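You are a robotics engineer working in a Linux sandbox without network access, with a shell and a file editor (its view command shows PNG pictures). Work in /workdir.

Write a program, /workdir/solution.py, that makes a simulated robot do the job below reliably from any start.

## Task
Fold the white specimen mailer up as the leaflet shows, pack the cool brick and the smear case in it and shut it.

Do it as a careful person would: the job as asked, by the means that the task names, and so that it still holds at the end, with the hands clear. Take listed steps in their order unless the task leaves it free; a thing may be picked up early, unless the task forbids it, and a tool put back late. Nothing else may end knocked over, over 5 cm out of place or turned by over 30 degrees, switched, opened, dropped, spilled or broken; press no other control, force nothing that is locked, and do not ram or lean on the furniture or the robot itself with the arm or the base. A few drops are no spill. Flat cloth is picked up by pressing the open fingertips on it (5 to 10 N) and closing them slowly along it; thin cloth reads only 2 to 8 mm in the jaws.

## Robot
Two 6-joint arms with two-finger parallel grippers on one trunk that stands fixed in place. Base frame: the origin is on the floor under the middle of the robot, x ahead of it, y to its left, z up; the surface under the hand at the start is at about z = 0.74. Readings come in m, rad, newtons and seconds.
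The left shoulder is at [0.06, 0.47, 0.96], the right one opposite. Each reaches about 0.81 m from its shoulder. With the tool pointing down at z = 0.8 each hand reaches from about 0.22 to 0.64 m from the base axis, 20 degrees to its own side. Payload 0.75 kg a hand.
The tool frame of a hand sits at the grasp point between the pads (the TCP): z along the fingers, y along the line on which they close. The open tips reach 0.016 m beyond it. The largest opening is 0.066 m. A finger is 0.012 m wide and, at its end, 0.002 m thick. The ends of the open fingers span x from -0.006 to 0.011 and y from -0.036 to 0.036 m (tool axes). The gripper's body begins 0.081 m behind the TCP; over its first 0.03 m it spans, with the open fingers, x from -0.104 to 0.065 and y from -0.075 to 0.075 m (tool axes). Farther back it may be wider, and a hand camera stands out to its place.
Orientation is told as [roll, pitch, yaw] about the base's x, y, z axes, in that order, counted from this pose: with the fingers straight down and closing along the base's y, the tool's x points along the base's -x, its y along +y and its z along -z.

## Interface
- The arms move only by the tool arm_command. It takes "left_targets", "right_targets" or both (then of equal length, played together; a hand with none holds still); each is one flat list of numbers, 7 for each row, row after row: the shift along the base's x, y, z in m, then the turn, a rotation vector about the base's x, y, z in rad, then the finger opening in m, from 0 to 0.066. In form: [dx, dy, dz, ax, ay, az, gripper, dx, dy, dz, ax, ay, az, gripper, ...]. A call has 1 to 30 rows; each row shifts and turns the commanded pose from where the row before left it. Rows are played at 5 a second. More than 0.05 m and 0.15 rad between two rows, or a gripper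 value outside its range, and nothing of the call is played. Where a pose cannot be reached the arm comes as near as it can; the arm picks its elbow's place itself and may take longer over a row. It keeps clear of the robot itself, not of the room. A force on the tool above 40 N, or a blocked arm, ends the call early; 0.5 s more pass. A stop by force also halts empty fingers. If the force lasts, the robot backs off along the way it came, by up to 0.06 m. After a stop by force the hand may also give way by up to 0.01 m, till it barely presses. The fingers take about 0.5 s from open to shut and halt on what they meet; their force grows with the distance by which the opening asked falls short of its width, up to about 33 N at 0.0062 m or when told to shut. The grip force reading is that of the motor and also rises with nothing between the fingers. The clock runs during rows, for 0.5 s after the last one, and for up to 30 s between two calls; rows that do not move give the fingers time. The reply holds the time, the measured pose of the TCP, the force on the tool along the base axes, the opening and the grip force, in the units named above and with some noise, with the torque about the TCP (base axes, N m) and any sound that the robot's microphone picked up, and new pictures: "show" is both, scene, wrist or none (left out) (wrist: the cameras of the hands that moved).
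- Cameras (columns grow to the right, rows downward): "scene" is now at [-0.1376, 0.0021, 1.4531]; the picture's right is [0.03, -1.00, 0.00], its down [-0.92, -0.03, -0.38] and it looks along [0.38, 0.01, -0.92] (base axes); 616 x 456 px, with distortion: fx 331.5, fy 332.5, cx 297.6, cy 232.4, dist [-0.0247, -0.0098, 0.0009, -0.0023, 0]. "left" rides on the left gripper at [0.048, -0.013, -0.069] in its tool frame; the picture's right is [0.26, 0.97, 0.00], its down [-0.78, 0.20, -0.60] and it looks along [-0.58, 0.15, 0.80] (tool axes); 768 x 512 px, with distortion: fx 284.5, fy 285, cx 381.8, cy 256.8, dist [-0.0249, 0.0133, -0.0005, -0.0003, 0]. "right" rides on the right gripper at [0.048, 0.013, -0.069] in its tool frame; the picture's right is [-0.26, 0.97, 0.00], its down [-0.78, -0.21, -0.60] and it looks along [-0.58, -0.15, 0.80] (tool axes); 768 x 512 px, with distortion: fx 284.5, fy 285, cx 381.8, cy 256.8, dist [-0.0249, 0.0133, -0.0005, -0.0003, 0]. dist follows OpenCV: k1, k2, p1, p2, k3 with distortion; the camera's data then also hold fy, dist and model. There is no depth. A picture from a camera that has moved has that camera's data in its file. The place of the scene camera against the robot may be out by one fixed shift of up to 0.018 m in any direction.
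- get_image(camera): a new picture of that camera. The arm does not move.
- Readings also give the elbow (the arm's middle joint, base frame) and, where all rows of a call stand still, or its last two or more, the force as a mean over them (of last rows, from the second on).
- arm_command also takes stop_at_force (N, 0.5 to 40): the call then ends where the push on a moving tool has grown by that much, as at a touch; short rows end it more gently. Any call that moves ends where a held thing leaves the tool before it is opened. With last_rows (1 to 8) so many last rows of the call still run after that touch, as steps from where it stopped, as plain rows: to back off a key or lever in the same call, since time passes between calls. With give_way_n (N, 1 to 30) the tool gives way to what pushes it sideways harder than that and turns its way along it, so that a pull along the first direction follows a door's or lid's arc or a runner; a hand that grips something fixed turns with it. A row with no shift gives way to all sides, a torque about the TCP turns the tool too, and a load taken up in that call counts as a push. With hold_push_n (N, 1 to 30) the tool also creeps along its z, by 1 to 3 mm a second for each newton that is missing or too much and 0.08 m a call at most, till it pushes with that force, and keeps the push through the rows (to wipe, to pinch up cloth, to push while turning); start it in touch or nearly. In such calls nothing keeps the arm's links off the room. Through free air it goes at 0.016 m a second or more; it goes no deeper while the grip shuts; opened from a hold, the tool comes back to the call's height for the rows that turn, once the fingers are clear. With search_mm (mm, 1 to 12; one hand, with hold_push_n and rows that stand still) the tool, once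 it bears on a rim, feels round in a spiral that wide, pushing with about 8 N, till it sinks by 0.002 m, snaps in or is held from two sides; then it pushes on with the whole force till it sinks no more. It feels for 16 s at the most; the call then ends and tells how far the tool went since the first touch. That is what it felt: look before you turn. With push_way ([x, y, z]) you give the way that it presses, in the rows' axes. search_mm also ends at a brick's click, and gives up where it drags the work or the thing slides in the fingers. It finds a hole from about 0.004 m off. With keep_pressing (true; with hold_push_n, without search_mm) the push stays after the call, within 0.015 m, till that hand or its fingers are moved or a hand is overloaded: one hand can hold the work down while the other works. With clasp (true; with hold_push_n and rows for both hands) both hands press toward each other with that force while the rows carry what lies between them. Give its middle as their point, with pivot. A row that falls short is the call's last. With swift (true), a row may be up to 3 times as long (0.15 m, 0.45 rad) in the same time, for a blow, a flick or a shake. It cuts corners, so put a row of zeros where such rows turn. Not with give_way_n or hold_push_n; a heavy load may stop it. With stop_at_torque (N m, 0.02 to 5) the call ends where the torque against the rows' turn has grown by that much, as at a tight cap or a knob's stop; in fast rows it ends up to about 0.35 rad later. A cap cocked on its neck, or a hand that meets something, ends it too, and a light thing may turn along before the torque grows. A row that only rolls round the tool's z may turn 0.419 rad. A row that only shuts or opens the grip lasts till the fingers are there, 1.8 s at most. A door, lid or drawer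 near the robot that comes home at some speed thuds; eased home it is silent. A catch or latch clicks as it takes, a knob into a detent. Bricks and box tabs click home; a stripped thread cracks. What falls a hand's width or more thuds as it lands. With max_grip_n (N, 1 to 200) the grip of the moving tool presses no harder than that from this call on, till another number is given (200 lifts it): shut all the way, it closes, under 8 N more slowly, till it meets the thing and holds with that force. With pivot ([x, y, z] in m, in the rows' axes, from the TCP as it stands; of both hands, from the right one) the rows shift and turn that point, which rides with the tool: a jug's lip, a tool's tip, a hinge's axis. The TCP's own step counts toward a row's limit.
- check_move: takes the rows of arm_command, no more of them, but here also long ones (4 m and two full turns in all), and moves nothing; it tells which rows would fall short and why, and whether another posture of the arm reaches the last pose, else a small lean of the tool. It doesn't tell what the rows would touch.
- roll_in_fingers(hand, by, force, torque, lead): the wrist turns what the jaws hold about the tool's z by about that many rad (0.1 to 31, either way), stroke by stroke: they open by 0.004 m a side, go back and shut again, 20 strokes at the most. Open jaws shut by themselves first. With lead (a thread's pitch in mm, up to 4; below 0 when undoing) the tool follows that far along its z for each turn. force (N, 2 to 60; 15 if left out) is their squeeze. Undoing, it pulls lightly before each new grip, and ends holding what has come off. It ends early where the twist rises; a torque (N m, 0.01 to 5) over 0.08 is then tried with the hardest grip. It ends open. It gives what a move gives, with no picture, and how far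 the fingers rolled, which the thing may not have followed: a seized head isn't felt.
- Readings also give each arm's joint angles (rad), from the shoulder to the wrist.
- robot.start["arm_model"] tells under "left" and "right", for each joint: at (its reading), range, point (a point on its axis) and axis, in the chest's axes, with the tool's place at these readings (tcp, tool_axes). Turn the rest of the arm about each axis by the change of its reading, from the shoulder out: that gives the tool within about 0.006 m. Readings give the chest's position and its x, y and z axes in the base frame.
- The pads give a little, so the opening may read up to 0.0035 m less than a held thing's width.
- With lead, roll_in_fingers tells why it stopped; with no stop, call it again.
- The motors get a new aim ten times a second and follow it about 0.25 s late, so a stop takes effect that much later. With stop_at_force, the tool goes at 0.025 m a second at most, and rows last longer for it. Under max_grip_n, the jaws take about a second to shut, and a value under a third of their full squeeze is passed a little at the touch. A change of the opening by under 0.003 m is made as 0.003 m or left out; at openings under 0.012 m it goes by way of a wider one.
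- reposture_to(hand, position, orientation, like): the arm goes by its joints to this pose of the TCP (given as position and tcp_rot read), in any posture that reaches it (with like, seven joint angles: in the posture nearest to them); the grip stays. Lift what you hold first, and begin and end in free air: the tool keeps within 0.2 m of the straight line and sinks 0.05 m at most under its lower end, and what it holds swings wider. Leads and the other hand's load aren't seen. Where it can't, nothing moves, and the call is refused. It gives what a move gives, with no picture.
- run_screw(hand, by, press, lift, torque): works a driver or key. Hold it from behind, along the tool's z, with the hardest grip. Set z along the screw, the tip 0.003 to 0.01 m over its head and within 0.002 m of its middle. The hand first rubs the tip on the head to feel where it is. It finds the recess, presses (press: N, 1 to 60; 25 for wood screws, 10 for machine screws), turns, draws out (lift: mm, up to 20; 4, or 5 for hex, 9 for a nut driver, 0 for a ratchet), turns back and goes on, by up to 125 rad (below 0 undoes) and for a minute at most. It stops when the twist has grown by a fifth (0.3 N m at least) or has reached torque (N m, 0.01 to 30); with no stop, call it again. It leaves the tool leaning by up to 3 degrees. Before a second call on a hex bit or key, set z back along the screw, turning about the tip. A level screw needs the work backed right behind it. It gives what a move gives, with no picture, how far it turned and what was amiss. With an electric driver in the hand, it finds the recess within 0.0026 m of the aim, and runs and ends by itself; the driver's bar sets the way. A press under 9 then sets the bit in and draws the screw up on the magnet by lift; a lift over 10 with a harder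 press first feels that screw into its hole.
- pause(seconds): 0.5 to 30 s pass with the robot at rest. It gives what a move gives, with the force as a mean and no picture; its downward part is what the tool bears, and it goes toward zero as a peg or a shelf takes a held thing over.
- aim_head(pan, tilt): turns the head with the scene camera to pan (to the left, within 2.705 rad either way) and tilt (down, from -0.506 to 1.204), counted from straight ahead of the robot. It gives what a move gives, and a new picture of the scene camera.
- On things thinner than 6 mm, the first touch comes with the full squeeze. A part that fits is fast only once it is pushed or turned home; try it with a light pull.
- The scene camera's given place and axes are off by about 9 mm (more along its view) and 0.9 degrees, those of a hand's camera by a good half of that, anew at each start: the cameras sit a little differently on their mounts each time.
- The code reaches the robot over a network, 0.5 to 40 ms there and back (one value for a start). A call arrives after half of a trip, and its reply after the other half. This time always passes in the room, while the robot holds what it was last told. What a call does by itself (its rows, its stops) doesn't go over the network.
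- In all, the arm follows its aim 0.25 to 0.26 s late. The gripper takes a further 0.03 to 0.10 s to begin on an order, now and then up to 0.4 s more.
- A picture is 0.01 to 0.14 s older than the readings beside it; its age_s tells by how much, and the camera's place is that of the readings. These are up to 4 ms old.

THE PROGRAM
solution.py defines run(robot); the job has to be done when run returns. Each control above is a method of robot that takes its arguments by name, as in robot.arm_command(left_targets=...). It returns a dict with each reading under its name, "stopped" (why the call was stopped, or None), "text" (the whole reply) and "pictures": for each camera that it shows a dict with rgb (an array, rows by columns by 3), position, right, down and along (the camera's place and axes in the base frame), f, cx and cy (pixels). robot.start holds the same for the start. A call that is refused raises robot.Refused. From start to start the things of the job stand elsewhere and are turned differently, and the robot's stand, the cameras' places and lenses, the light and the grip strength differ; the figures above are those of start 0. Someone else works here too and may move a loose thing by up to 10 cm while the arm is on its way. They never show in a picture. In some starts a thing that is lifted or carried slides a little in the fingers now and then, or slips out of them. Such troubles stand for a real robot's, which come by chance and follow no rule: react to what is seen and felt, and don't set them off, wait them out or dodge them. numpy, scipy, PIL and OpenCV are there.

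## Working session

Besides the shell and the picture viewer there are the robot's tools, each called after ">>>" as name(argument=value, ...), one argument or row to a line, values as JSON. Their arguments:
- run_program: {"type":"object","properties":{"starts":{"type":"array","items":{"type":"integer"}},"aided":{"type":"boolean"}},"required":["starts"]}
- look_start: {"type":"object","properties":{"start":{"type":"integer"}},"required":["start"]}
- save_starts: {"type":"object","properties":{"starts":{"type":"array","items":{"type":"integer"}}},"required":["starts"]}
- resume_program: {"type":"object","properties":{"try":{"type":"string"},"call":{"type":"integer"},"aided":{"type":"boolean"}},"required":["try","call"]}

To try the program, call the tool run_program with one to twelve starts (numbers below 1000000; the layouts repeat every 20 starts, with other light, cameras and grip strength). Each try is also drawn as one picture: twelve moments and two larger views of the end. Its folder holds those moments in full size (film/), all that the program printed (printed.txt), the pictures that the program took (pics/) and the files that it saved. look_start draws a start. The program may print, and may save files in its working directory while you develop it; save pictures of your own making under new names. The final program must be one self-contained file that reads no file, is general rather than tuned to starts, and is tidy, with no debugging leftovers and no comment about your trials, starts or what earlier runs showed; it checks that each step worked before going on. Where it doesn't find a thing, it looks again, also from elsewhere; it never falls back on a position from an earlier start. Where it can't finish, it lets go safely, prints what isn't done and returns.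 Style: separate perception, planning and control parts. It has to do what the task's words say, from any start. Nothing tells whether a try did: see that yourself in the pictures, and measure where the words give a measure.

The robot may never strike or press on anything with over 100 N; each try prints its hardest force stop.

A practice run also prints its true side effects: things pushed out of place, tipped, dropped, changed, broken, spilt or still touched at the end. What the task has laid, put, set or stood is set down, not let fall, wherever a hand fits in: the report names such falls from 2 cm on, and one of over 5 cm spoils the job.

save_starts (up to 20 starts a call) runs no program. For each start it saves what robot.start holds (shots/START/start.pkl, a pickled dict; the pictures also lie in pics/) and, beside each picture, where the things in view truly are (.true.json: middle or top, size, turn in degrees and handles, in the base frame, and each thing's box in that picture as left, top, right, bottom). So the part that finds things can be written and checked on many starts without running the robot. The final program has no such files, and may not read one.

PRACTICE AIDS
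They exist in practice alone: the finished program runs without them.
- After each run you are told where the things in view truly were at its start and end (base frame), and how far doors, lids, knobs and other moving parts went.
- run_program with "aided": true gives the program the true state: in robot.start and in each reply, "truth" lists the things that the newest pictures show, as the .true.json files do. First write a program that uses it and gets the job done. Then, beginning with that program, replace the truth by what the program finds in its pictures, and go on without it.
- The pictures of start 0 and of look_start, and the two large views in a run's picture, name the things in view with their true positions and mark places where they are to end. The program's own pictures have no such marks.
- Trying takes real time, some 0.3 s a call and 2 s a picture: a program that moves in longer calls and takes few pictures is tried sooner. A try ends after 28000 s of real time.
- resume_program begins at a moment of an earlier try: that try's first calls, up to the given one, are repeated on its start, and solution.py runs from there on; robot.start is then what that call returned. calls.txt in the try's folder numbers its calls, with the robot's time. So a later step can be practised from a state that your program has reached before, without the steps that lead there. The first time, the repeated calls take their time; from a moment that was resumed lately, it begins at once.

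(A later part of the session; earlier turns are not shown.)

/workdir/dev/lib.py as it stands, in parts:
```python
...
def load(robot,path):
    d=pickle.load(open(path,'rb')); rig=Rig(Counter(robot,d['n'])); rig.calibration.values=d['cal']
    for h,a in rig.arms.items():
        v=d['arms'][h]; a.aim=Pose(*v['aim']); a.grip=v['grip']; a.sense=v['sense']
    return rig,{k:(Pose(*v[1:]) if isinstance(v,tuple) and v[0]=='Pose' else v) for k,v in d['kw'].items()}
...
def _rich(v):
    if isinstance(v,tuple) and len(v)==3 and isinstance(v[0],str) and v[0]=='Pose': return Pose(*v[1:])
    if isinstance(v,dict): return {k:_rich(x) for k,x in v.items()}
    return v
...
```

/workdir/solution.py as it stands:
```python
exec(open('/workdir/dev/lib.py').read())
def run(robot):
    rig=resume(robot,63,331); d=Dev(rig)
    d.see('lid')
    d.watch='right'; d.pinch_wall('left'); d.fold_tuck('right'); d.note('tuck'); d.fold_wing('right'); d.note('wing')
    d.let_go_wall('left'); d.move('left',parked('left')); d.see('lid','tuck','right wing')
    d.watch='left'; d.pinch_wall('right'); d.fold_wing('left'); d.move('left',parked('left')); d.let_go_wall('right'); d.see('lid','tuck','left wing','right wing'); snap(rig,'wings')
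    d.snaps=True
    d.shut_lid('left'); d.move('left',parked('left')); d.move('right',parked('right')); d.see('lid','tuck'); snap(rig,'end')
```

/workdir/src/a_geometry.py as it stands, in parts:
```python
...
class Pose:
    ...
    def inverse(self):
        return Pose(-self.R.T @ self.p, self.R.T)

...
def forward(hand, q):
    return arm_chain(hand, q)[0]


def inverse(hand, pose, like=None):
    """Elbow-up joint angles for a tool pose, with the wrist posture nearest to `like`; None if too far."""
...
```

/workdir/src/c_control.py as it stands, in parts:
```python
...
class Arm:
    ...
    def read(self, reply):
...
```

```bash
cd /workdir && cat src/b_perception.py dev/dry.py dev/clear.py dev/sheet.py; ls runs | tail -8; ls runs/063_start12
```

```text
# ======================================================================================
# Perception
# ======================================================================================

class View:
    """One picture with its lens, and the pose of its camera as read and as now believed."""

    def __init__(self, camera, picture, joints=None, tool=None):
        self.camera, self.joints = camera, joints
        self.focal = np.array([picture["f"], picture.get("fy", picture["f"])], float)
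        self.centre = np.array([picture["cx"], picture["cy"]], float)
        self.dist = np.array(picture.get("dist", np.zeros(5)), float)
        axes = np.array([picture["right"], picture["down"], picture["along"]], float).T
        self.read = Pose(picture["position"], Rotation.from_matrix(axes).as_matrix())
        self.mount = None if tool is None else tool.inverse() @ self.read
        self.pose = self.read
        self.raw = np.asarray(picture["rgb"])

    @property
    def rgb(self):
        return cv2.GaussianBlur(self.raw.astype(np.float32), (0, 0), 0.7)

    def project(self, points, pose=None):
        pose = pose or self.pose
        local = (points - pose.p) @ pose.R
        depth = np.maximum(local[..., 2], 1e-3)
        x, y = local[..., 0] / depth, local[..., 1] / depth
        k1, k2, p1, p2, k3 = self.dist
        r2 = np.minimum(x * x + y * y, 3.0)
        radial = 1 + r2 * (k1 + r2 * (k2 + r2 * k3))
        bent = np.stack([x * radial + 2 * p1 * x * y + p2 * (r2 + 2 * x * x),
                         y * radial + p1 * (r2 + 2 * y * y) + 2 * p2 * x * y], -1)
        return bent * self.focal + self.centre

    def rays(self, pixels):
        lens = np.array([[self.focal[0], 0, self.centre[0]], [0, self.focal[1], self.centre[1]], [0, 0, 1]])
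        flat = cv2.undistortPoints(np.asarray(pixels, float).reshape(-1, 1, 2), lens, self.dist)[:, 0]
        return np.c_[flat, np.ones(len(flat))] @ self.pose.R.T

    def on_level(self, pixels, z):
        rays = self.rays(pixels)
        return self.pose.p + rays * ((z - self.pose.p[2]) / rays[:, 2])[:, None]

    def top_view(self, frame, us, vs, height):
        """The picture as laid on a plane of `frame`; rows run along u, columns along v."""
        u, v = np.meshgrid(us, vs, indexing="ij")
        return sample(self.rgb, self.project(frame @ np.stack([u, v, np.full_like(u, height)], -1)))


def sample(image, pixels):
    grid = np.clip(pixels, -50, 5000).astype(np.float32)
    return cv2.remap(image, grid[..., 0], grid[..., 1], cv2.INTER_LINEAR, borderMode=cv2.BORDER_CONSTANT)


def warmth(rgb):
    """Red against blue: about 0 on card, clearly negative on the table, whatever the shade."""
    return np.log((rgb[..., 0] + 6) / (rgb[..., 2] + 6))


def card_or_table(rgb):
    """+1 where a top view shows card, -1 where it shows the table, 0 elsewhere."""
    grey, warm = rgb.mean(-1), warmth(rgb)
    lit = grey > 0.42 * np.percentile(grey, 97)
    if lit.sum() < 50:
        return np.zeros(grey.shape, np.float32)
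    cold, white = np.percentile(warm[lit], 15), np.median(warm[rgb[..., 0] >= np.percentile(rgb[..., 0], 96)])
    split = (cold + white) / 2
    return (lit * np.where(warm > split, 1.0 * (warm < white + 0.2), -1.0)).astype(np.float32)


def match_blank(view, frame, reach, turns, scales=(1.0,)):
    """Best match of the flat blank's shape near `frame`: (score, shift u, shift v, turn, scale)."""
    cell, half = 4 * MM, 0.32
    grid = np.arange(-half - reach, half + reach, cell)
    seen = card_or_table(view.top_view(frame, grid, grid, CARD))
    size = int(2 * half / cell)
    best = (-np.inf,)
    for scale in scales:
        for turn in turns:
            shape = np.zeros((size, size), np.uint8)
            for panel in PANELS.values():
                corners = (panel.outline @ rot_z(turn)[:2, :2].T * scale + half) / cell
                cv2.fillPoly(shape, [np.round(corners[:, ::-1] * 16).astype(np.int32)], 1, shift=4)
            template = 2 * shape.astype(np.float32) - cv2.dilate(shape, np.ones((11, 11), np.uint8))
            _, top, _, (column, row) = cv2.minMaxLoc(cv2.matchTemplate(seen, template, cv2.TM_CCORR))
            score = top / np.abs(template).sum() * scale
            if score > best[0]:
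                best = (score, row * cell - reach, column * cell - reach, turn, scale)
    return best


def rim_samples(step=4 * MM):
    """Points along the free rim of each panel in the flat blank, with the outward direction."""
    samples = {}
    for name, panel in PANELS.items():
        found = []
        for a, b in zip(panel.outline, np.roll(panel.outline, -1, 0)):
            length = np.linalg.norm(b - a)
            if length < 9 * MM:
                continue
            count = max(1, int((length - 3 * MM) / step))
            along = (b - a) / length
            for distance in 1.5 * MM + (np.arange(count) + 0.5) / count * (length - 3 * MM):
                found.append(np.r_[a + distance * along, along[1], -along[0]])
        samples[name] = np.array(found).reshape(-1, 4)
    return samples


def flat_rim():
    """The flat blank's outer rim: points on its upper face, and outward directions."""
    rim = np.vstack(list(rim_samples().values()))
    covered = np.zeros(len(rim), bool)
    for panel in PANELS.values():
        covered |= inside_polygon(panel.outline, rim[:, :2] + 6 * MM * rim[:, 2:])
    rim = rim[~covered]
    return np.c_[rim[:, :2], np.full(len(rim), CARD)], np.c_[rim[:, 2:], np.zeros(len(rim))]


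FLAT_RIM, FLAT_OUTWARD = flat_rim()


def image_normals(view, points, along, outward, pose=None):
    """Pixels of edge points and the edge's outward unit normal in the picture."""
    pixels = view.project(points, pose)
    tangent = view.project(points + MM * along, pose) - pixels
    normals = tangent[:, ::-1] * (1, -1) / (np.linalg.norm(tangent, axis=1, keepdims=True) + 1e-9)
    sense = np.sign(((view.project(points + MM * outward, pose) - pixels) * normals).sum(1))
    return pixels, normals * sense[:, None]


def strongest_step(strength, allowed, offsets, radius):
    """For each row of a profile, the offset of its best allowed peak, and that peak's height."""
    rows = np.arange(len(strength))
    peaks = np.zeros(strength.shape, bool)
    peaks[:, 1:-1] = (strength[:, 1:-1] >= strength[:, :-2]) & (strength[:, 1:-1] >= strength[:, 2:])
    score = strength * (peaks & allowed) * np.exp(-0.5 * (offsets / radius) ** 2)
    k = np.clip(score.argmax(1), 1, len(offsets) - 2)
    a, b, c = strength[rows, k - 1], strength[rows, k], strength[rows, k + 1]
    fine = np.clip(0.5 * (a - c) / np.minimum(a - 2 * b + c, -1e-3), -1, 1)
    return offsets[k] + fine * (offsets[1] - offsets[0]), b * (score[rows, k] > 0)


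def card_edges(rgb, pixels, normals, radius):
    """Finds the step from card to table along each normal: the pixels, and which were found."""
    offsets = np.arange(-radius - 5, radius + 5.01, 0.5)
    profile = sample(rgb, pixels[:, None] + offsets[None, :, None] * normals[:, None])
    inner, outer = profile[:, 4:-16], profile[:, 20:]
    strength = profile[:, 9:-11, 0] - profile[:, 11:-9, 0]
    allowed = ((warmth(inner) - warmth(outer) > 0.2) & (inner[..., 0] > 1.25 * outer[..., 0])
               & (outer[..., 2] > 0.42 * inner[..., 2]))
    offset, height = strongest_step(strength, allowed, offsets[10:-10], radius)
    return pixels + offset[:, None] * normals, height > 5


class Sighting:
    """The flat blank's rim as found in one view, and the camera's pose against the blank."""

    def __init__(self, view, blank):
        self.view = view
        _, du, dv, turn, scale = match_blank(view, blank, 0.12, np.radians(np.arange(-9, 9.1, 3)), (0.93, 1.0, 1.07))
        relative = (blank @ table_pose(du, dv, turn, 0)).inverse() @ view.pose
        self.camera = Pose(relative.p / scale, relative.R)
        rgb, along = view.rgb, np.cross((0, 0, 1), FLAT_OUTWARD)
        for radius in (20, 12, 8, 5, 3, 3):
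            pixels, normals = image_normals(view, FLAT_RIM, along, FLAT_OUTWARD, self.camera)
            found, ok = card_edges(rgb, pixels, normals, radius)
            self.points, self.pixels, self.normals = FLAT_RIM[ok], found[ok], normals[ok]
            fit = least_squares(
                lambda x: np.r_[self.misfit(self.camera @ nudge(x)), radius * x[:3], 10 * radius * x[3:]],
                np.zeros(6), loss="cauchy", f_scale=max(0.4, radius / 6), x_scale=0.01, max_nfev=15)
            self.camera = self.camera @ nudge(fit.x)
        misfit = self.misfit(self.camera)
        close = np.abs(misfit) < 0.7
        self.good = close.sum() > max(90, 0.75 * len(misfit))
        slopes = np.array([(self.misfit(self.camera @ nudge(1e-5 * e)) - misfit)[close] / 1e-5 for e in np.eye(6)])
        doubt = np.linalg.inv(slopes @ slopes.T / 0.7 ** 2 + np.eye(6)) + np.diag([0.0012] * 3 + [0.0003] * 3) ** 2
        self.weights = np.linalg.cholesky(np.linalg.inv(doubt)).T

    def misfit(self, camera):
        return ((self.view.project(self.points, camera) - self.pixels) * self.normals).sum(1)

    def disagreement(self, camera):
        """How far another camera pose is from the sighted one, in units of what is to be expected."""
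        change = self.camera.inverse() @ camera
        return self.weights @ np.r_[cv2.Rodrigues(change.R)[0][:, 0], change.p]


class Calibration:
    """What the readings miss: each arm's joint offsets, and how each camera sits on its mount."""

    SPREAD = np.r_[[0.03, 0.015, 0.015, 0.06, 0.06, 0.06], [0.007] * 3, [0.004] * 3]

    def __init__(self):
        self.values = {"left": np.zeros(12), "right": np.zeros(12), "scene": np.zeros(6)}

    def offsets(self, hand):
        return self.values[hand][:6]

    def camera_pose(self, view, values=None):
        own = (values or self.values)[view.camera]
        if view.camera == "scene":
            return view.read @ nudge(own)
        return forward(view.camera, view.joints + own[:6]) @ view.mount @ nudge(own[6:])

    def solve(self, sightings, blank):
        """Fits it all to sightings of the blank lying still: the blank's pose, and each sighting's strain."""
        def unpack(x):
            return {"left": x[:12], "right": x[12:24], "scene": x[24:30]}, blank @ table_pose(*x[30:34])

        def strains(x):
            values, pose = unpack(x)
            return np.array([s.disagreement(pose.inverse() @ self.camera_pose(s.view, values)) for s in sightings])

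        spread = np.r_[self.SPREAD, self.SPREAD, [0.015] * 3, [0.012] * 3, 0.05, 0.05, 0.1, 0.0005]
        x, trust = np.zeros(len(spread)), np.ones(len(sightings))
        for _ in range(4):
            x = least_squares(lambda y: np.r_[(strains(y) * trust[:, None]).ravel(), y / spread], x,
                              x_scale=spread, max_nfev=8).x
            strain = np.sqrt((strains(x) ** 2).mean(1))
            trust = 1 / np.sqrt(1 + (strain / 1.5) ** 2)
        self.values, pose = unpack(x)
        return pose, strain
"""dry run of solution.py on a kinematic stand-in: python3 dev/dry.py"""
import os,sys,time; os.makedirs('/tmp/dry',exist_ok=True); os.chdir('/tmp/dry')
G={'__name__':'dry'}; exec(compile(open(sys.argv[1] if len(sys.argv)>1 else '/workdir/solution.py').read(),'solution.py','exec'),G); globals().update({k:v for k,v in G.items() if k!='__name__'})
class Mock:
    class Refused(Exception): pass
    def __init__(s): s.pose={h:parked(h) for h in HANDS}; s.w={h:OPEN for h in HANDS}; s.q={h:None for h in HANDS}; s.t=0; s.start=s.reply()
    def reply(s,**k):
        r=dict(time_s=s.t,stopped=None,text='',truth=[],pictures={},**k)
        for h in HANDS:
            q=inverse(h,s.pose[h],s.q[h]); s.q[h]=q
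            r.update({h+'_position':s.pose[h].p,h+'_tcp_rot':Rotation.from_matrix(s.pose[h].R@FINGERS_DOWN).as_euler('xyz'),h+'_joint angles':np.insert(q,2,0),h+'_width':max(s.w[h],0.002),h+'_contact_force':np.zeros(3),h+'_torque':np.zeros(3),h+'_grip_force':0})
        return r
    def arm_command(s,**k):
        for h in HANDS:
            for row in np.reshape(k.get(h+'_targets',[]),(-1,7)):
                assert np.linalg.norm(row[:3])<=0.05 and np.linalg.norm(row[3:6])<=0.15
                s.pose[h]=Pose(s.pose[h].p+row[:3],rot_vec(row[3:6])@s.pose[h].R); s.w[h]=row[6]; s.q[h]=inverse(h,s.pose[h],s.q[h])
        s.t+=1; return s.reply()
    def pause(s,**k): return s.reply()
    def aim_head(s,**k): return s.reply()
m=Mock()
Arm.SAG=Arm.DRAG=Arm.DRAG_BY_LOAD=np.zeros(6); Arm.STIFFNESS=np.full(6,1e9)
def adopt(rig):
    for h,a in rig.arms.items():
        m.pose[h]=a.aim; m.w[h]=a.grip; m.q[h]=None
    rig.take(m.reply())
    for a in rig.arms.values(): a.restart()
_res,_load=G['resume'],G['load']
def resume2(*a): rig=_res(*a); adopt(rig); return rig
def load2(*a): rig,k=_load(*a); adopt(rig); return rig,k
G['resume'],G['load']=resume2,load2
G['snap']=G['tell']=lambda *a,**k:None
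def meas(s,*a,**k):
    if s.mailer.pose is None: s.mailer.pose=table_pose(0.3375,0.004,0.04,0.7404)
    return s.mailer.pose
Dev.measure=Dev.see=meas; Dev.st=lambda *a,**k:None
def find(s,it,cam=None):
    if it.pose is None: it.pose={'cool brick':table_pose(0.305,0.377,np.radians(-115)),'smear case':table_pose(0.434,-0.285,np.radians(118))}[it.name]
Dev.find=find; Rig.look=lambda s,c:None
_play=Rig.play
def play(s,paths,grips=None,*a,**k):
    import traceback
    where=[f'{f.name}:{f.lineno}' for f in traceback.extract_stack() if ('solution' in f.filename or 'job' in f.filename or '/f_' in f.filename or '/g_' in f.filename) and f.name!='lead'][-2:]; names=' '.join(where)
    for h,p in paths.items():
        g=np.broadcast_to((grips or {}).get(h,s.arms[h].grip),len(p)); q=np.array(p); msg=[]
        if q[:,4].min()<0.22: msg.append(f'pitch {q[:,4].min():.2f}')
        if min(map(joint_margin,q))<0.1: msg.append(f'margin {min(map(joint_margin,q)):.2f} {q[np.argmin(list(map(joint_margin,q)))]}')
        far=max(np.linalg.norm(forward(h,x)@(0,0,-0.2)-shoulder(h)) for x in q)
        if far>0.585: msg.append(f'reach {far:.3f}')
        o=OTHER[h]; og=[]
        for i,(x,w) in enumerate(zip(q,g)):
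            T=forward(h,x); S=T@np.vstack([b.skin for b in hand_solids(h,round(w*1000))[2:]]); A=hand_skin(h,T,w)
            oq=paths[o][min(i,len(paths[o])-1)] if o in paths else s.joints(o); L=forward(o,oq).inverse()@A
            og.append((S[:,2].min()-0.74,np.maximum(A[:,0]-PLATFORM_FRONT,A[:,2]-PLATFORM_TOP).min(),((LEAFLET_FOOT-A[:,0])*0.87+(A[:,2]-0.74)*0.48).min(),min(b.distances(L).min() for b in hand_solids(o,round(s.arms[o].grip*1000)))-0.012))
        for n,v in zip(('table','platform','leaflet','hand'),np.min(og,0)):
            if v<0.007: msg.append(f'{n} {v*1000:.0f}')
        N=G['NOTES']
        if callable(N.get('B')) and N['B']() is not None:
            cl=box_cloud(N['A']()); Bi=N['B']().inverse(); W={}
            for x,w in list(zip(q,g))[::2]+[(q[-1],g[-1])]:
                for kk,v in gaps(h,Bi@forward(h,x),w*1000,cl,0.4).items():
                    if "/" in kk and kk.split("/")[1] not in ("table","platform") and (kk[0]!="f" or kk.split('/')[1] in ('lid','tuck','RW','LW') and 'wing' not in names and 'lid' not in names and 'back' not in names and 'square' not in names): W[kk]=min(W.get(kk,99),v)
            msg+=[f'{k}={v:.0f}' for k,v in W.items() if v<5]
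        if msg: print('  !',where,h,*msg)
    return _play(s,paths,grips,*a,**k)
Rig.play=play
_sp=Rig.solve_path
def sp(s,hand,poses):
    try: return _sp(s,hand,poses)
    except Unfinished:
        q=s.joints(hand); print("  from",q)
        for p in poses[::max(1,len(poses)//6)]+poses[-1:]:
            q=inverse(hand,p,q); print("    ",p.p.round(3),q)
        raise
Rig.solve_path=sp
t=time.time(); G['run'](m); print('dry ok',m.t,'calls',round(time.time()-t,1),'s')
"""Offline clearance checks (mm)."""
from scipy.spatial import ConvexHull
from functools import lru_cache
def _box(x,y,z): return np.array([(a,b,c) for a in x for b in y for c in z],float)
def _part(P):
    h=ConvexHull(P); eq=np.unique(h.equations.round(6),axis=0)
    E={tuple(sorted((s[i],s[(i+1)%3]))) for s in h.simplices for i in range(3)}
    pts=np.vstack([P[a]+np.linspace(0,1,int(np.linalg.norm(P[a]-P[b])/12)+2)[:,None]*(P[b]-P[a]) for a,b in E])
    return eq,P[h.vertices],np.unique(pts.round(1),axis=0)
@lru_cache(None)
def hand_parts(hand,w):
    h=w/2; parts={}
    for s,n in ((1,'f+'),(-1,'f-')):
        P=np.vstack([_box((-2,9),(h,h+2),(16.5,)),_box((-17,17),(h,h+20),(-20,)),_box((-24,25),(h,h+30),(-40,)),_box((-25,25),(h,h+40),(-81,))])*(1,s,1)
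        parts[n]=_part(P)
    parts['body']=_part(_box((-35,22),(-75,75),(-81,-120)))
    parts['lump']=_part(np.vstack([_box((-120,-57),(-21,21),(-87,-135)),_box((-30,),(-21,21),(-100,-135))]))
    c=-13*SIDE[hand]
    parts['cam']=_part(np.vstack([_box((36,65),(c-16,c+16),(-62,-110)),_box((20,),(c-16,c+16),(-81,-110))]))
    parts['wrist']=_part(_box((-38,38),(-38,38),(-120,-235)))
    return parts
def _cloud(panel):
    o=panel.outline*1000; lo,hi=o.min(0),o.max(0)
    g=np.stack(np.meshgrid(np.arange(lo[0]+3,hi[0],9),np.arange(lo[1]+3,hi[1],9)),-1).reshape(-1,2); g=g[inside_polygon(o,g)]
    rim=np.vstack([a+np.linspace(0,1,int(np.linalg.norm(b-a)/4)+2)[:,None]*(b-a) for a,b in zip(o,np.roll(o,-1,0))])
    P=np.vstack([g,rim]); return np.c_[P,np.full(len(P),1.4)]
CLOUD={n:_cloud(p) for n,p in PANELS.items()}
_names=np.concatenate([[n]*len(c) for n,c in CLOUD.items()])
def box_cloud(angles):
    P=panel_poses(angles); return np.vstack([c@P[n].R.T+P[n].p*1000 for n,c in CLOUD.items()])
def _mm(pose): return Pose(pose.p*1000,pose.R)
def gaps(hand,pose,w,cloud,X,touch=(),other=None,yaw=0,floor_ok=True):
    """pose in the box frame; returns {label: gap mm}. touch: panels the fingers may touch."""
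    T=_mm(pose); L=T.inverse()@cloud; out={}
    near=np.linalg.norm(L-(0,0,-90),axis=1)<200; L=L[near]; N=_names[near]
    B=table_pose(X*1000,0,np.radians(yaw),740)
    for n,(eq,V,S) in hand_parts(hand,round(w)).items():
        d=(L@eq[:,:3].T+eq[:,3]).max(1)-1.4
        if n[0]=='f': d=np.where(np.isin(N,touch),99,d)
        if len(d): k=d.argmin(); out[f'{n}/{short(N[k])}']=d[k]
        W=B@(T@S)
        if not(n[0]=='f' and floor_ok): out[f'{n}/table']=W[:,2].min()-740
        out[f'{n}/platform']=np.maximum(W[:,0]-186,W[:,2]-833).min()-15
        if other:
            O=_mm(other[1]).inverse()@T; Q=O@S
            out[f'{n}/hand']=min((Q@e[:,:3].T+e[:,3]).max(1).min() for e,_,_ in hand_parts(OTHER[hand],round(other[2])).values())-10
    q=inverse(hand,table_pose(X,0,np.radians(yaw))@pose)
    if q is None: out['reach']=-50
    else:
        wr=(table_pose(X,0,np.radians(yaw))@pose)@np.array([0,0,-0.2])
        out['reach']=(0.585-np.linalg.norm(wr-shoulder(hand)))*1000+10; out['joints']=(joint_margin(q)-0.15)*100+10; out['sing']=(q[4]-0.25)*100+10
    return out
def worst(g,k=3): return ' '.join(f'{n}={v:.0f}' for n,v in sorted(g.items(),key=lambda e:e[1])[:k])
def draw(items,angles,name='/tmp/a.png',scale=1.3):
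    """items: list of (hand,pose,w). Three views."""
    ims=[]; P=panel_poses(angles)
    for ax in (lambda p:(-p[:,1],-p[:,0]+60),lambda p:(p[:,0]-40,-p[:,2]+130),lambda p:(-p[:,1],-p[:,2]+130)):
        im=np.full((int(440*scale),int(480*scale),3),255,np.uint8)
        def px(p): a,b=ax(p); return np.int32(np.c_[a+240,b+220]*scale)
        for n,pn in PANELS.items(): cv2.polylines(im,[px(1000*(P[n]@np.c_[pn.outline,np.full(len(pn.outline),CARD/2)]))],True,(0,0,0),1)
        for hand,pose,w in items:
            for n,(eq,V,S) in hand_parts(hand,round(w)).items(): cv2.polylines(im,[cv2.convexHull(px(_mm(pose)@V))],True,(200,0,0) if hand=='left' else (0,0,200),1)
        ims.append(im)
    cv2.imwrite(name,np.hstack(ims))
def along(knots,n=4):
    K=np.array(knots,float); return np.vstack([K[:1]]+[np.linspace(a,b,n+1)[1:] for a,b in zip(K,K[1:])])
import sys,glob,cv2,numpy as np,os
run=sys.argv[1] if len(sys.argv)>1 and sys.argv[1]!='-' else sorted(glob.glob('/workdir/runs/*'),key=os.path.getmtime)[-1]
fs=sorted(glob.glob(run+'/v_*.jpg'),key=lambda f:int(os.path.basename(f).split('_')[1]))
if len(sys.argv)>2: a,b=map(int,sys.argv[2].split(':')); fs=fs[a:b]
ims=[]
for f in fs:
    im=cv2.imread(f); cv2.putText(im,os.path.basename(f)[2:-4],(5,30),0,1,(0,255,255),2); ims.append(im)
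W=max(i.shape[1] for i in ims); ims=[cv2.copyMakeBorder(i,0,0,0,W-i.shape[1],0) for i in ims]
best=max(range(1,7),key=lambda c:min(1700/(c*W),1300/(512*-(-len(ims)//c))))
while len(ims)%best: ims.append(ims[0]*0)
S=np.vstack([np.hstack(ims[i:i+best]) for i in range(0,len(ims),best)]); k=min(1,1700/S.shape[1],1300/S.shape[0])
cv2.imwrite('/tmp/a.png',cv2.resize(S,None,fx=k,fy=k,interpolation=cv2.INTER_AREA)); print(run,len(fs))
058_start12
059_start12
060_start12
061_start12
062_start12
063_start12
064_start12
065_start12
calls.txt
film.png
log.pkl
printed.txt
solution.py
states.pkl
v_331_packed.jpg
v_339_pinched.jpg
v_343_turned.jpg
v_351_swept.jpg
v_354_squeezed.jpg
v_370_swept.jpg
v_373_squeezed.jpg
v_381_wings.jpg
v_388_lid.jpg
v_390_lid.jpg
v_392_tuck.jpg
v_394_tuck.jpg
v_396_tuck.jpg
v_398_in.jpg
v_402_pressed.jpg
v_407_end.jpg
```

>>> resume_program(
  try="063_start12",
  call=331,
  aided=true,
)

```text
start 12: the program ran to its end; ended at 948 s after 100 calls; force stops 1, the hardest at 40 N; side effects: post box right roll is still touched; picture: runs/066_start12/film.png
truly, at the start (base frame, m): white specimen mailer middle [0.336, 0.004, 0.741], turned -88.0 degrees; cool brick middle [0.305, 0.377, 0.748], turned -115.0 degrees; white specimen mailer inside top [0.34, 0.004, 0.743], turned -88.0 degrees; smear case middle [0.434, -0.285, 0.748], turned 118.0 degrees; white specimen mailer left inner wall middle [0.328, 0.195, 0.741], turned to 0.0 degrees (shut 90.0, open 0.0); white specimen mailer left wall top middle [0.329, 0.164, 0.741], turned to 0.0 degrees (shut 90.0, open 0.0); white specimen mailer left outer wall middle [0.331, 0.131, 0.741], turned to -0.0 degrees (shut 90.0, open 0.0); white specimen mailer left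 back ear middle [0.415, 0.127, 0.741], turned to 0.0 degrees (shut 90.0, open 0.0); white specimen mailer left front ear middle [0.247, 0.12, 0.741], turned to -0.0 degrees (shut 90.0, open 0.0); white specimen mailer left lid wing middle [0.502, 0.119, 0.741], turned to 0.0 degrees (shut 90.0, open 0.0); white specimen mailer right front ear middle [0.257, -0.119, 0.741], turned to -0.0 degrees (shut 90.0, open 0.0); white specimen mailer back wall middle [0.421, 0.007, 0.741], turned to -0.0 degrees (shut 90.0, open 0.0); white specimen mailer right outer wall middle [0.341, -0.123, 0.741], turned to -0.0 degrees (shut 90.0, open 0.0); white specimen mailer front wall middle [0.251, 0.0, 0.741], turned to 0.0 degrees (shut 90.0, open 0.0); white specimen mailer right wall top middle [0.342, -0.156, 0.741], turned to 0.0 degrees (shut 90.0, open 0.0); white specimen mailer right inner wall middle [0.344, -0.188, 0.741], turned to 0.0 degrees (shut 90.0, open 0.0)
truly, at the end (base frame, m): white specimen mailer middle [0.276, -0.425, 0.876], turned -78.0 degrees; cool brick middle [0.293, -0.406, 0.838], turned 102.0 degrees; smear case middle [0.299, -0.388, 0.835], turned -78.0 degrees; white specimen mailer right wall top middle [0.295, -0.402, 0.983], turned to 82.0 degrees (shut 90.0, open 0.0); white specimen mailer right outer wall middle [0.289, -0.43, 0.977], turned to 89.5 degrees (shut 90.0, open 0.0); white specimen mailer right inner wall middle [0.289, -0.427, 0.971], turned to 97.2 degrees (shut 90.0, open 0.0); white specimen mailer right lid wing middle [0.321, -0.36, 0.987], turned to 91.5 degrees (shut 90.0, open 0.0); white specimen mailer right back ear middle [0.319, -0.436, 0.969], turned to 89.5 degrees (shut 90.0, open 0.0); white specimen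 mailer lid middle [0.336, -0.329, 0.904], turned to 18.4 degrees (shut 90.0, open 0.0); white specimen mailer back wall middle [0.337, -0.407, 0.877], turned to 90.3 degrees (shut 90.0, open 0.0); white specimen mailer front wall middle [0.226, -0.388, 0.892], turned to 89.6 degrees (shut 90.0, open 0.0); white specimen mailer tuck flap middle [0.305, -0.271, 0.927], turned to 63.7 degrees (shut 90.0, open 0.0); white specimen mailer left lid wing middle [0.309, -0.303, 0.824], turned to 91.4 degrees (shut 90.0, open 0.0); white specimen mailer left inner wall middle [0.275, -0.366, 0.798], turned to 98.5 degrees (shut 90.0, open 0.0); white specimen mailer left wall top middle [0.281, -0.339, 0.804], turned to 81.9 degrees (shut 90.0, open 0.0); white specimen mailer left back ear middle [0.305, -0.373, 0.79], turned to 89.5 degrees (shut 90.0, open 0.0)
truly, parts that move: white specimen mailer left inner wall turns from 90 (shut) to 0 (open) degrees: 0 at the start, 0 to 109 on the way, 98.5 at the end; white specimen mailer left wall top turns from 90 (shut) to 0 (open) degrees: 0 at the start, -0.3 to 81.9 on the way, 81.9 at the end; white specimen mailer left outer wall turns from 90 (shut) to 0 (open) degrees: -0 at the start, -0.4 to 90.4 on the way, 89.6 at the end; white specimen mailer left back ear turns from 90 (shut) to 0 (open) degrees: 0 at the start, -52.3 to 152.6 on the way, 89.5 at the end; white specimen mailer left front ear turns from 90 (shut) to 0 (open) degrees: -0 at the start, -25 to 151.1 on the way, 89.5 at the end; white specimen mailer left lid wing turns from 90 (shut) to 0 (open) degrees: 0 at the start, 0 to 155.8 on the way, 91.4 at the end; white specimen mailer right front ear turns from 90 (shut) to 0 (open) degrees: -0 at the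 start, -25 to 150.7 on the way, 89.5 at the end; white specimen mailer back wall turns from 90 (shut) to 0 (open) degrees: -0 at the start, -0 to 91.3 on the way, 90.3 at the end
8  102.3] F[0. 0. 2.] w2.0 lid=-24.9 RBE=89.5 RI=98.1 RO=89.6 n12 [400, 9, 741] -86.0 
#355 turned [ 59.5 -82.  111.5] F[-3. -4. -1.] w2.0 lid=-26.3 RW=102.9 n12 [400, 9, 742] -87.0 
#359 let go [  51.5 -121.7  160.2] F[ 4.  4. -1.] w29.6 RW=58.0 n12 [400, 9, 741] -87.0 
#363 swept [ 76.8 -36.6 119.9] F[-3. -3.  2.] w37.8 lid=-30.4 RW=133.8 n12 [400, 9, 741] -86.0 
#366 squeezed [ 76.8 -33.5 119.5] F[-4. -2.  2.] w22.6 lid=-24.6 RW=155.5 n12 [400, 8, 741] -86.0 
#368 wing [  65.  -151.   127.3] F[ 5.  1. -4.] w65.9 RW=91.7 n12 [400, 8, 741] -86.0 
box [401.8   8. ] 4.0 lid=-27 tuck=64 RW=92
#382 pinched [ 77.8 111.2  99.2] F[ 1. -1. -0.] w2.0 lid=-26.7 RFE=89.5 RI=99.0 n12 [401, 11, 742] -86.0 
#386 turned [ 61.1  83.6 111.7] F[-4.  5. -2.] w2.0 LI=98.1 LW=103.4 RO=90.3 n12 [401, 11, 744] -86.0 1
#390 let go [ 51.4 119.4 160.8] F[ 5. -3. -1.] w29.6 back=89.9 LW=58.0 n12 [401, 11, 741] -86.0 
#394 swept [ 75.8  36.4 120.4] F[-4.  2.  2.] w38.6 LW=130.4 lid=-30.8 RO=89.6 RT=81.9 n12 [402, 11, 742] -86.0 
#397 squeezed [ 75.6  34.6 119.5] F[-3.  1.  1.] w22.2 LW=155.8 lid=-25.1 n12 [401, 12, 741] -86.0 
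box [402.7  11.8] 3.5 lid=-28 tuck=64 LW=92 RW=92
#411 lid 30 [-13.1   0.1 135.4] F[-1.  4.  0.] w65.9 back=91.3 LW=92.0 lid=26.2 RI=85.1 RT=95.1 tuck=65.4 n12 [402, 11, 742] -87.0 
#413 lid 56 [-26.1   1.8 124.8] F[-0.  9. 14.] w66.3 lid=35.8 tuck=62.2 n12 [401, 11, 741] -86.0 
#415 tuck (56, 85, 36) [ -9.4   1.2 121.7] F[7. 4. 9.] w53.0 lid=28.2 tuck=96.0 n12 [400, 10, 742] -86.0 
#417 tuck (56, 114, 36) [-17.4   0.6 105.4] F[-2. 10. 12.] w49.5 lid=40.1 tuck=104.6 n12 [399, 10, 742] -85.0 
#419 tuck (69, 106, 26) [-23.8  -0.7  98. ] F[-10.  23.  22.] w53.8 back=87.8 lid=50.6 tuck=93.9 n12 [399, 9, 742] -85.0 
#421 in [-37.7  -1.7 106.4] F[-7. 18. 32.] w66.3 back=89.7 lid=49.4 tuck=62.0 n12 [399, 8, 741] -85.0 
  <423 arm_command> stops so far: 1, the hardest at 40 N stopped in row 5 (left hand): the force on the tool passed its limit at 40 N (the readings are from after the stop)
  <424 pause> stops so far: 1, the hardest at 40 N
#425 pressed [-28.9  -9.4 118.1] F[ 3. -3.  6.] w62.4 back=91.3 lid=43.1 tuck=73.3 n12 [393, -1, 747] -87.0 6
  <426 arm_command> stops so far: 1, the hardest at 40 N stopped in row 5 (left hand): the held thing left the tool
  <427 arm_command> stops so far: 1, the hardest at 40 N
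  <428 arm_command> stops so far: 1, the hardest at 40 N
  <429 arm_command> stops so far: 1, the hardest at 40 N
box [ 278.9 -408. ] 0.9 lid=18 tuck=64
```

```bash
cd /workdir && python3 dev/sheet.py && cat runs/066_start12/printed.txt | head -20; grep -n "" runs/066_start12/calls.txt | sed -n '395,410p' | cut -c1-150
```

```text
/workdir/runs/066_start12 9
box [400.2   8.3] 3.2 lid=-24
#340 pinched [114.6 -48.7 174.4] F[-4. -2. -0.] w2.0 back=89.2 front=89.3 LBE=89.7 LFE=89.7 LI=99.4 LO=90.2 LT=81.1 lid=-25.4 RT=81.1 RW=5.5 n12 [399, 9, 741] -87.0 
#344 turned [ 88.3 -48.5 160.7] F[-4. -2.  4.] w2.0 lid=-24.0 tuck=112.2 n12 [400, 9, 741] -86.0 
#348 tuck [ 76.4 -98.9 193.1] F[ 4.  2. -2.] w29.6 tuck=64.5 n12 [400, 9, 741] -86.0 
#352 pinched [  77.2 -108.8  102.3] F[0. 0. 2.] w2.0 lid=-24.9 RBE=89.5 RI=98.1 RO=89.6 n12 [400, 9, 741] -86.0 
#355 turned [ 59.5 -82.  111.5] F[-3. -4. -1.] w2.0 lid=-26.3 RW=102.9 n12 [400, 9, 742] -87.0 
#359 let go [  51.5 -121.7  160.2] F[ 4.  4. -1.] w29.6 RW=58.0 n12 [400, 9, 741] -87.0 
#363 swept [ 76.8 -36.6 119.9] F[-3. -3.  2.] w37.8 lid=-30.4 RW=133.8 n12 [400, 9, 741] -86.0 
#366 squeezed [ 76.8 -33.5 119.5] F[-4. -2.  2.] w22.6 lid=-24.6 RW=155.5 n12 [400, 8, 741] -86.0 
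#368 wing [  65.  -151.   127.3] F[ 5.  1. -4.] w65.9 RW=91.7 n12 [400, 8, 741] -86.0 
box [401.8   8. ] 4.0 lid=-27 tuck=64 RW=92
#382 pinched [ 77.8 111.2  99.2] F[ 1. -1. -0.] w2.0 lid=-26.7 RFE=89.5 RI=99.0 n12 [401, 11, 742] -86.0 
#386 turned [ 61.1  83.6 111.7] F[-4.  5. -2.] w2.0 LI=98.1 LW=103.4 RO=90.3 n12 [401, 11, 744] -86.0 1
#390 let go [ 51.4 119.4 160.8] F[ 5. -3. -1.] w29.6 back=89.9 LW=58.0 n12 [401, 11, 741] -86.0 
#394 swept [ 75.8  36.4 120.4] F[-4.  2.  2.] w38.6 LW=130.4 lid=-30.8 RO=89.6 RT=81.9 n12 [402, 11, 742] -86.0 
#397 squeezed [ 75.6  34.6 119.5] F[-3.  1.  1.] w22.2 LW=155.8 lid=-25.1 n12 [401, 12, 741] -86.0 
box [402.7  11.8] 3.5 lid=-28 tuck=64 LW=92 RW=92
#411 lid 30 [-13.1   0.1 135.4] F[-1.  4.  0.] w65.9 back=91.3 LW=92.0 lid=26.2 RI=85.1 RT=95.1 tuck=65.4 n12 [402, 11, 742] -87.0 
#413 lid 56 [-26.1   1.8 124.8] F[-0.  9. 14.] w66.3 lid=35.8 tuck=62.2 n12 [401, 11, 741] -86.0 
#415 tuck (56, 85, 36) [ -9.4   1.2 121.7] F[7. 4. 9.] w53.0 lid=28.2 tuck=96.0 n12 [400, 10, 742] -86.0 
395:395 876.5 s arm_command
396:396 883.0 s pause
397:397 883.0 s get_image
398:398 887.4 s arm_command
399:399 892.4 s arm_command
400:400 893.1 s arm_command
401:401 894.9 s arm_command
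402:402 896.4 s arm_command
403:403 896.4 s get_image
404:404 896.5 s get_image
405:405 901.4 s arm_command
406:406 902.7 s arm_command
407:407 904.3 s arm_command
408:408 908.9 s arm_command
409:409 911.3 s arm_command
410:410 916.2 s arm_command
```

View /tmp/a.png

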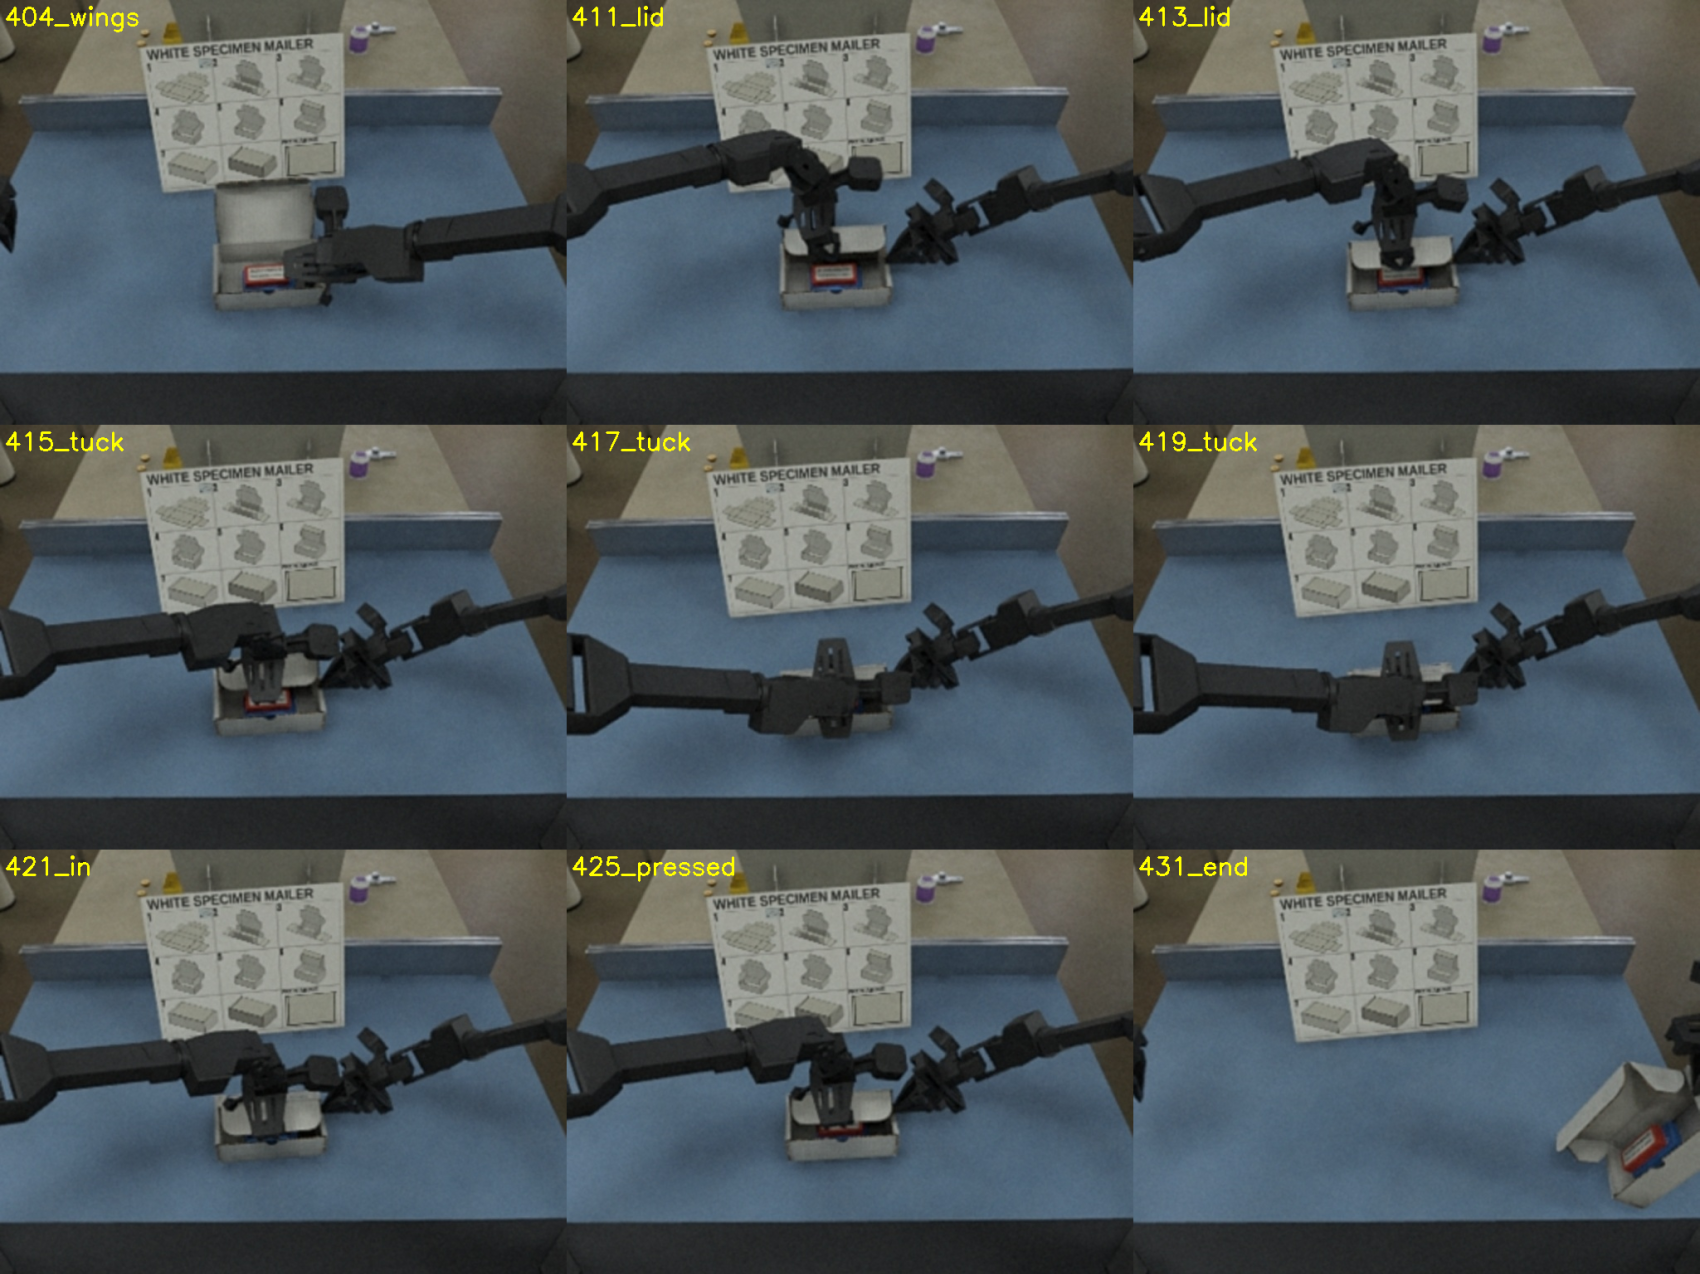

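```bash
cd /workdir && cat > /tmp/q.py <<'E'
import os; os.chdir('/tmp')
exec(open('/workdir/dev/lib.py').read())
L=pickle.load(open('/workdir/runs/066_start12/log.pkl','rb')); S=pickle.load(open('/workdir/runs/066_start12/states.pkl','rb'))
d=_rich(S[404]); B=d['notes']['B']; cal=d['cal']
for e in L:
    if e['n']>=400:
        T=forward('right',e['right']['q']+cal['right'][:6]); print(e['n'],e['moved'],(B.inverse()@T@TIP*1000).round(1),e['right']['F'])
E
python3 /tmp/q.py; ls runs/066_start12 runs/066_start12/film
```

```text
400 ['right'] [-21.5 -96.1  32.4] [-3.5 -3.3  4.9]
401 ['right'] [-21.9 -96.1  32.1] [-0.37 -0.71  0.42]
402 ['right'] [-45.6 -96.4  80.8] [ 1.9  3.5 -2.4]
405 ['right'] [   1.7 -100.6   84.5] [-0.1 -0.2  1.2]
406 ['right'] [ -1.  -92.8  68.4] [-2.5 -1.5  2.2]
407 ['right'] [  0.2 -94.2  61. ] [ 3.6  5.  25.3]
408 ['left'] [  0.1 -94.4  61. ] [ 2.2  5.  25.7]
409 ['left'] [  0.1 -94.9  60.9] [ 0.3  1.2 26.9]
410 ['left'] [ -0.2 -94.6  60.9] [ 2.2  4.8 26.5]
412 ['left'] [ -0.3 -94.5  60.8] [ 3.8  3.7 25. ]
414 ['left'] [ -0.4 -95.   60.9] [ 2.   2.3 28.4]
416 ['left'] [ -0.5 -95.5  60.7] [ 1.9  2.4 27.9]
418 ['left'] [  0.  -96.2  60.6] [-0.2 -1.1 28.9]
420 ['left'] [  0.1 -96.5  60.7] [ 0.9  0.3 24.7]
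422 ['right'] [  -4.7 -104.    63.6] [  7.7   4.9 -17. ]
423 ['left'] [  -4.3 -105.1   66.9] [-2.1 -1.7 -1. ]
426 ['left'] [  -6.7 -102.1   66.9] [ 0.8  0.6 -1.8]
427 ['left', 'right'] [  -6.2 -102.8   66.9] [0.2 1.4 0.1]
428 ['left'] [  -5.5 -103.4   67.5] [-0.5  0.9 -0.9]
429 ['right'] [-132.5 -402.6  242.5] [ 4.   1.4 -1.1]
runs/066_start12:
calls.txt
film
film.png
log.pkl
pics
printed.txt
solution.py
states.pkl
v_404_wings.jpg
v_411_lid.jpg
v_413_lid.jpg
v_415_tuck.jpg
v_417_tuck.jpg
v_419_tuck.jpg
v_421_in.jpg
v_425_pressed.jpg
v_431_end.jpg

runs/066_start12/film:
00_0s.png
01_86s.png
02_141s.png
03_295s.png
04_477s.png
05_745s.png
06_787s.png
07_844s.png
08_883s.png
09_924s.png
10_937s.png
11_948s.png
```

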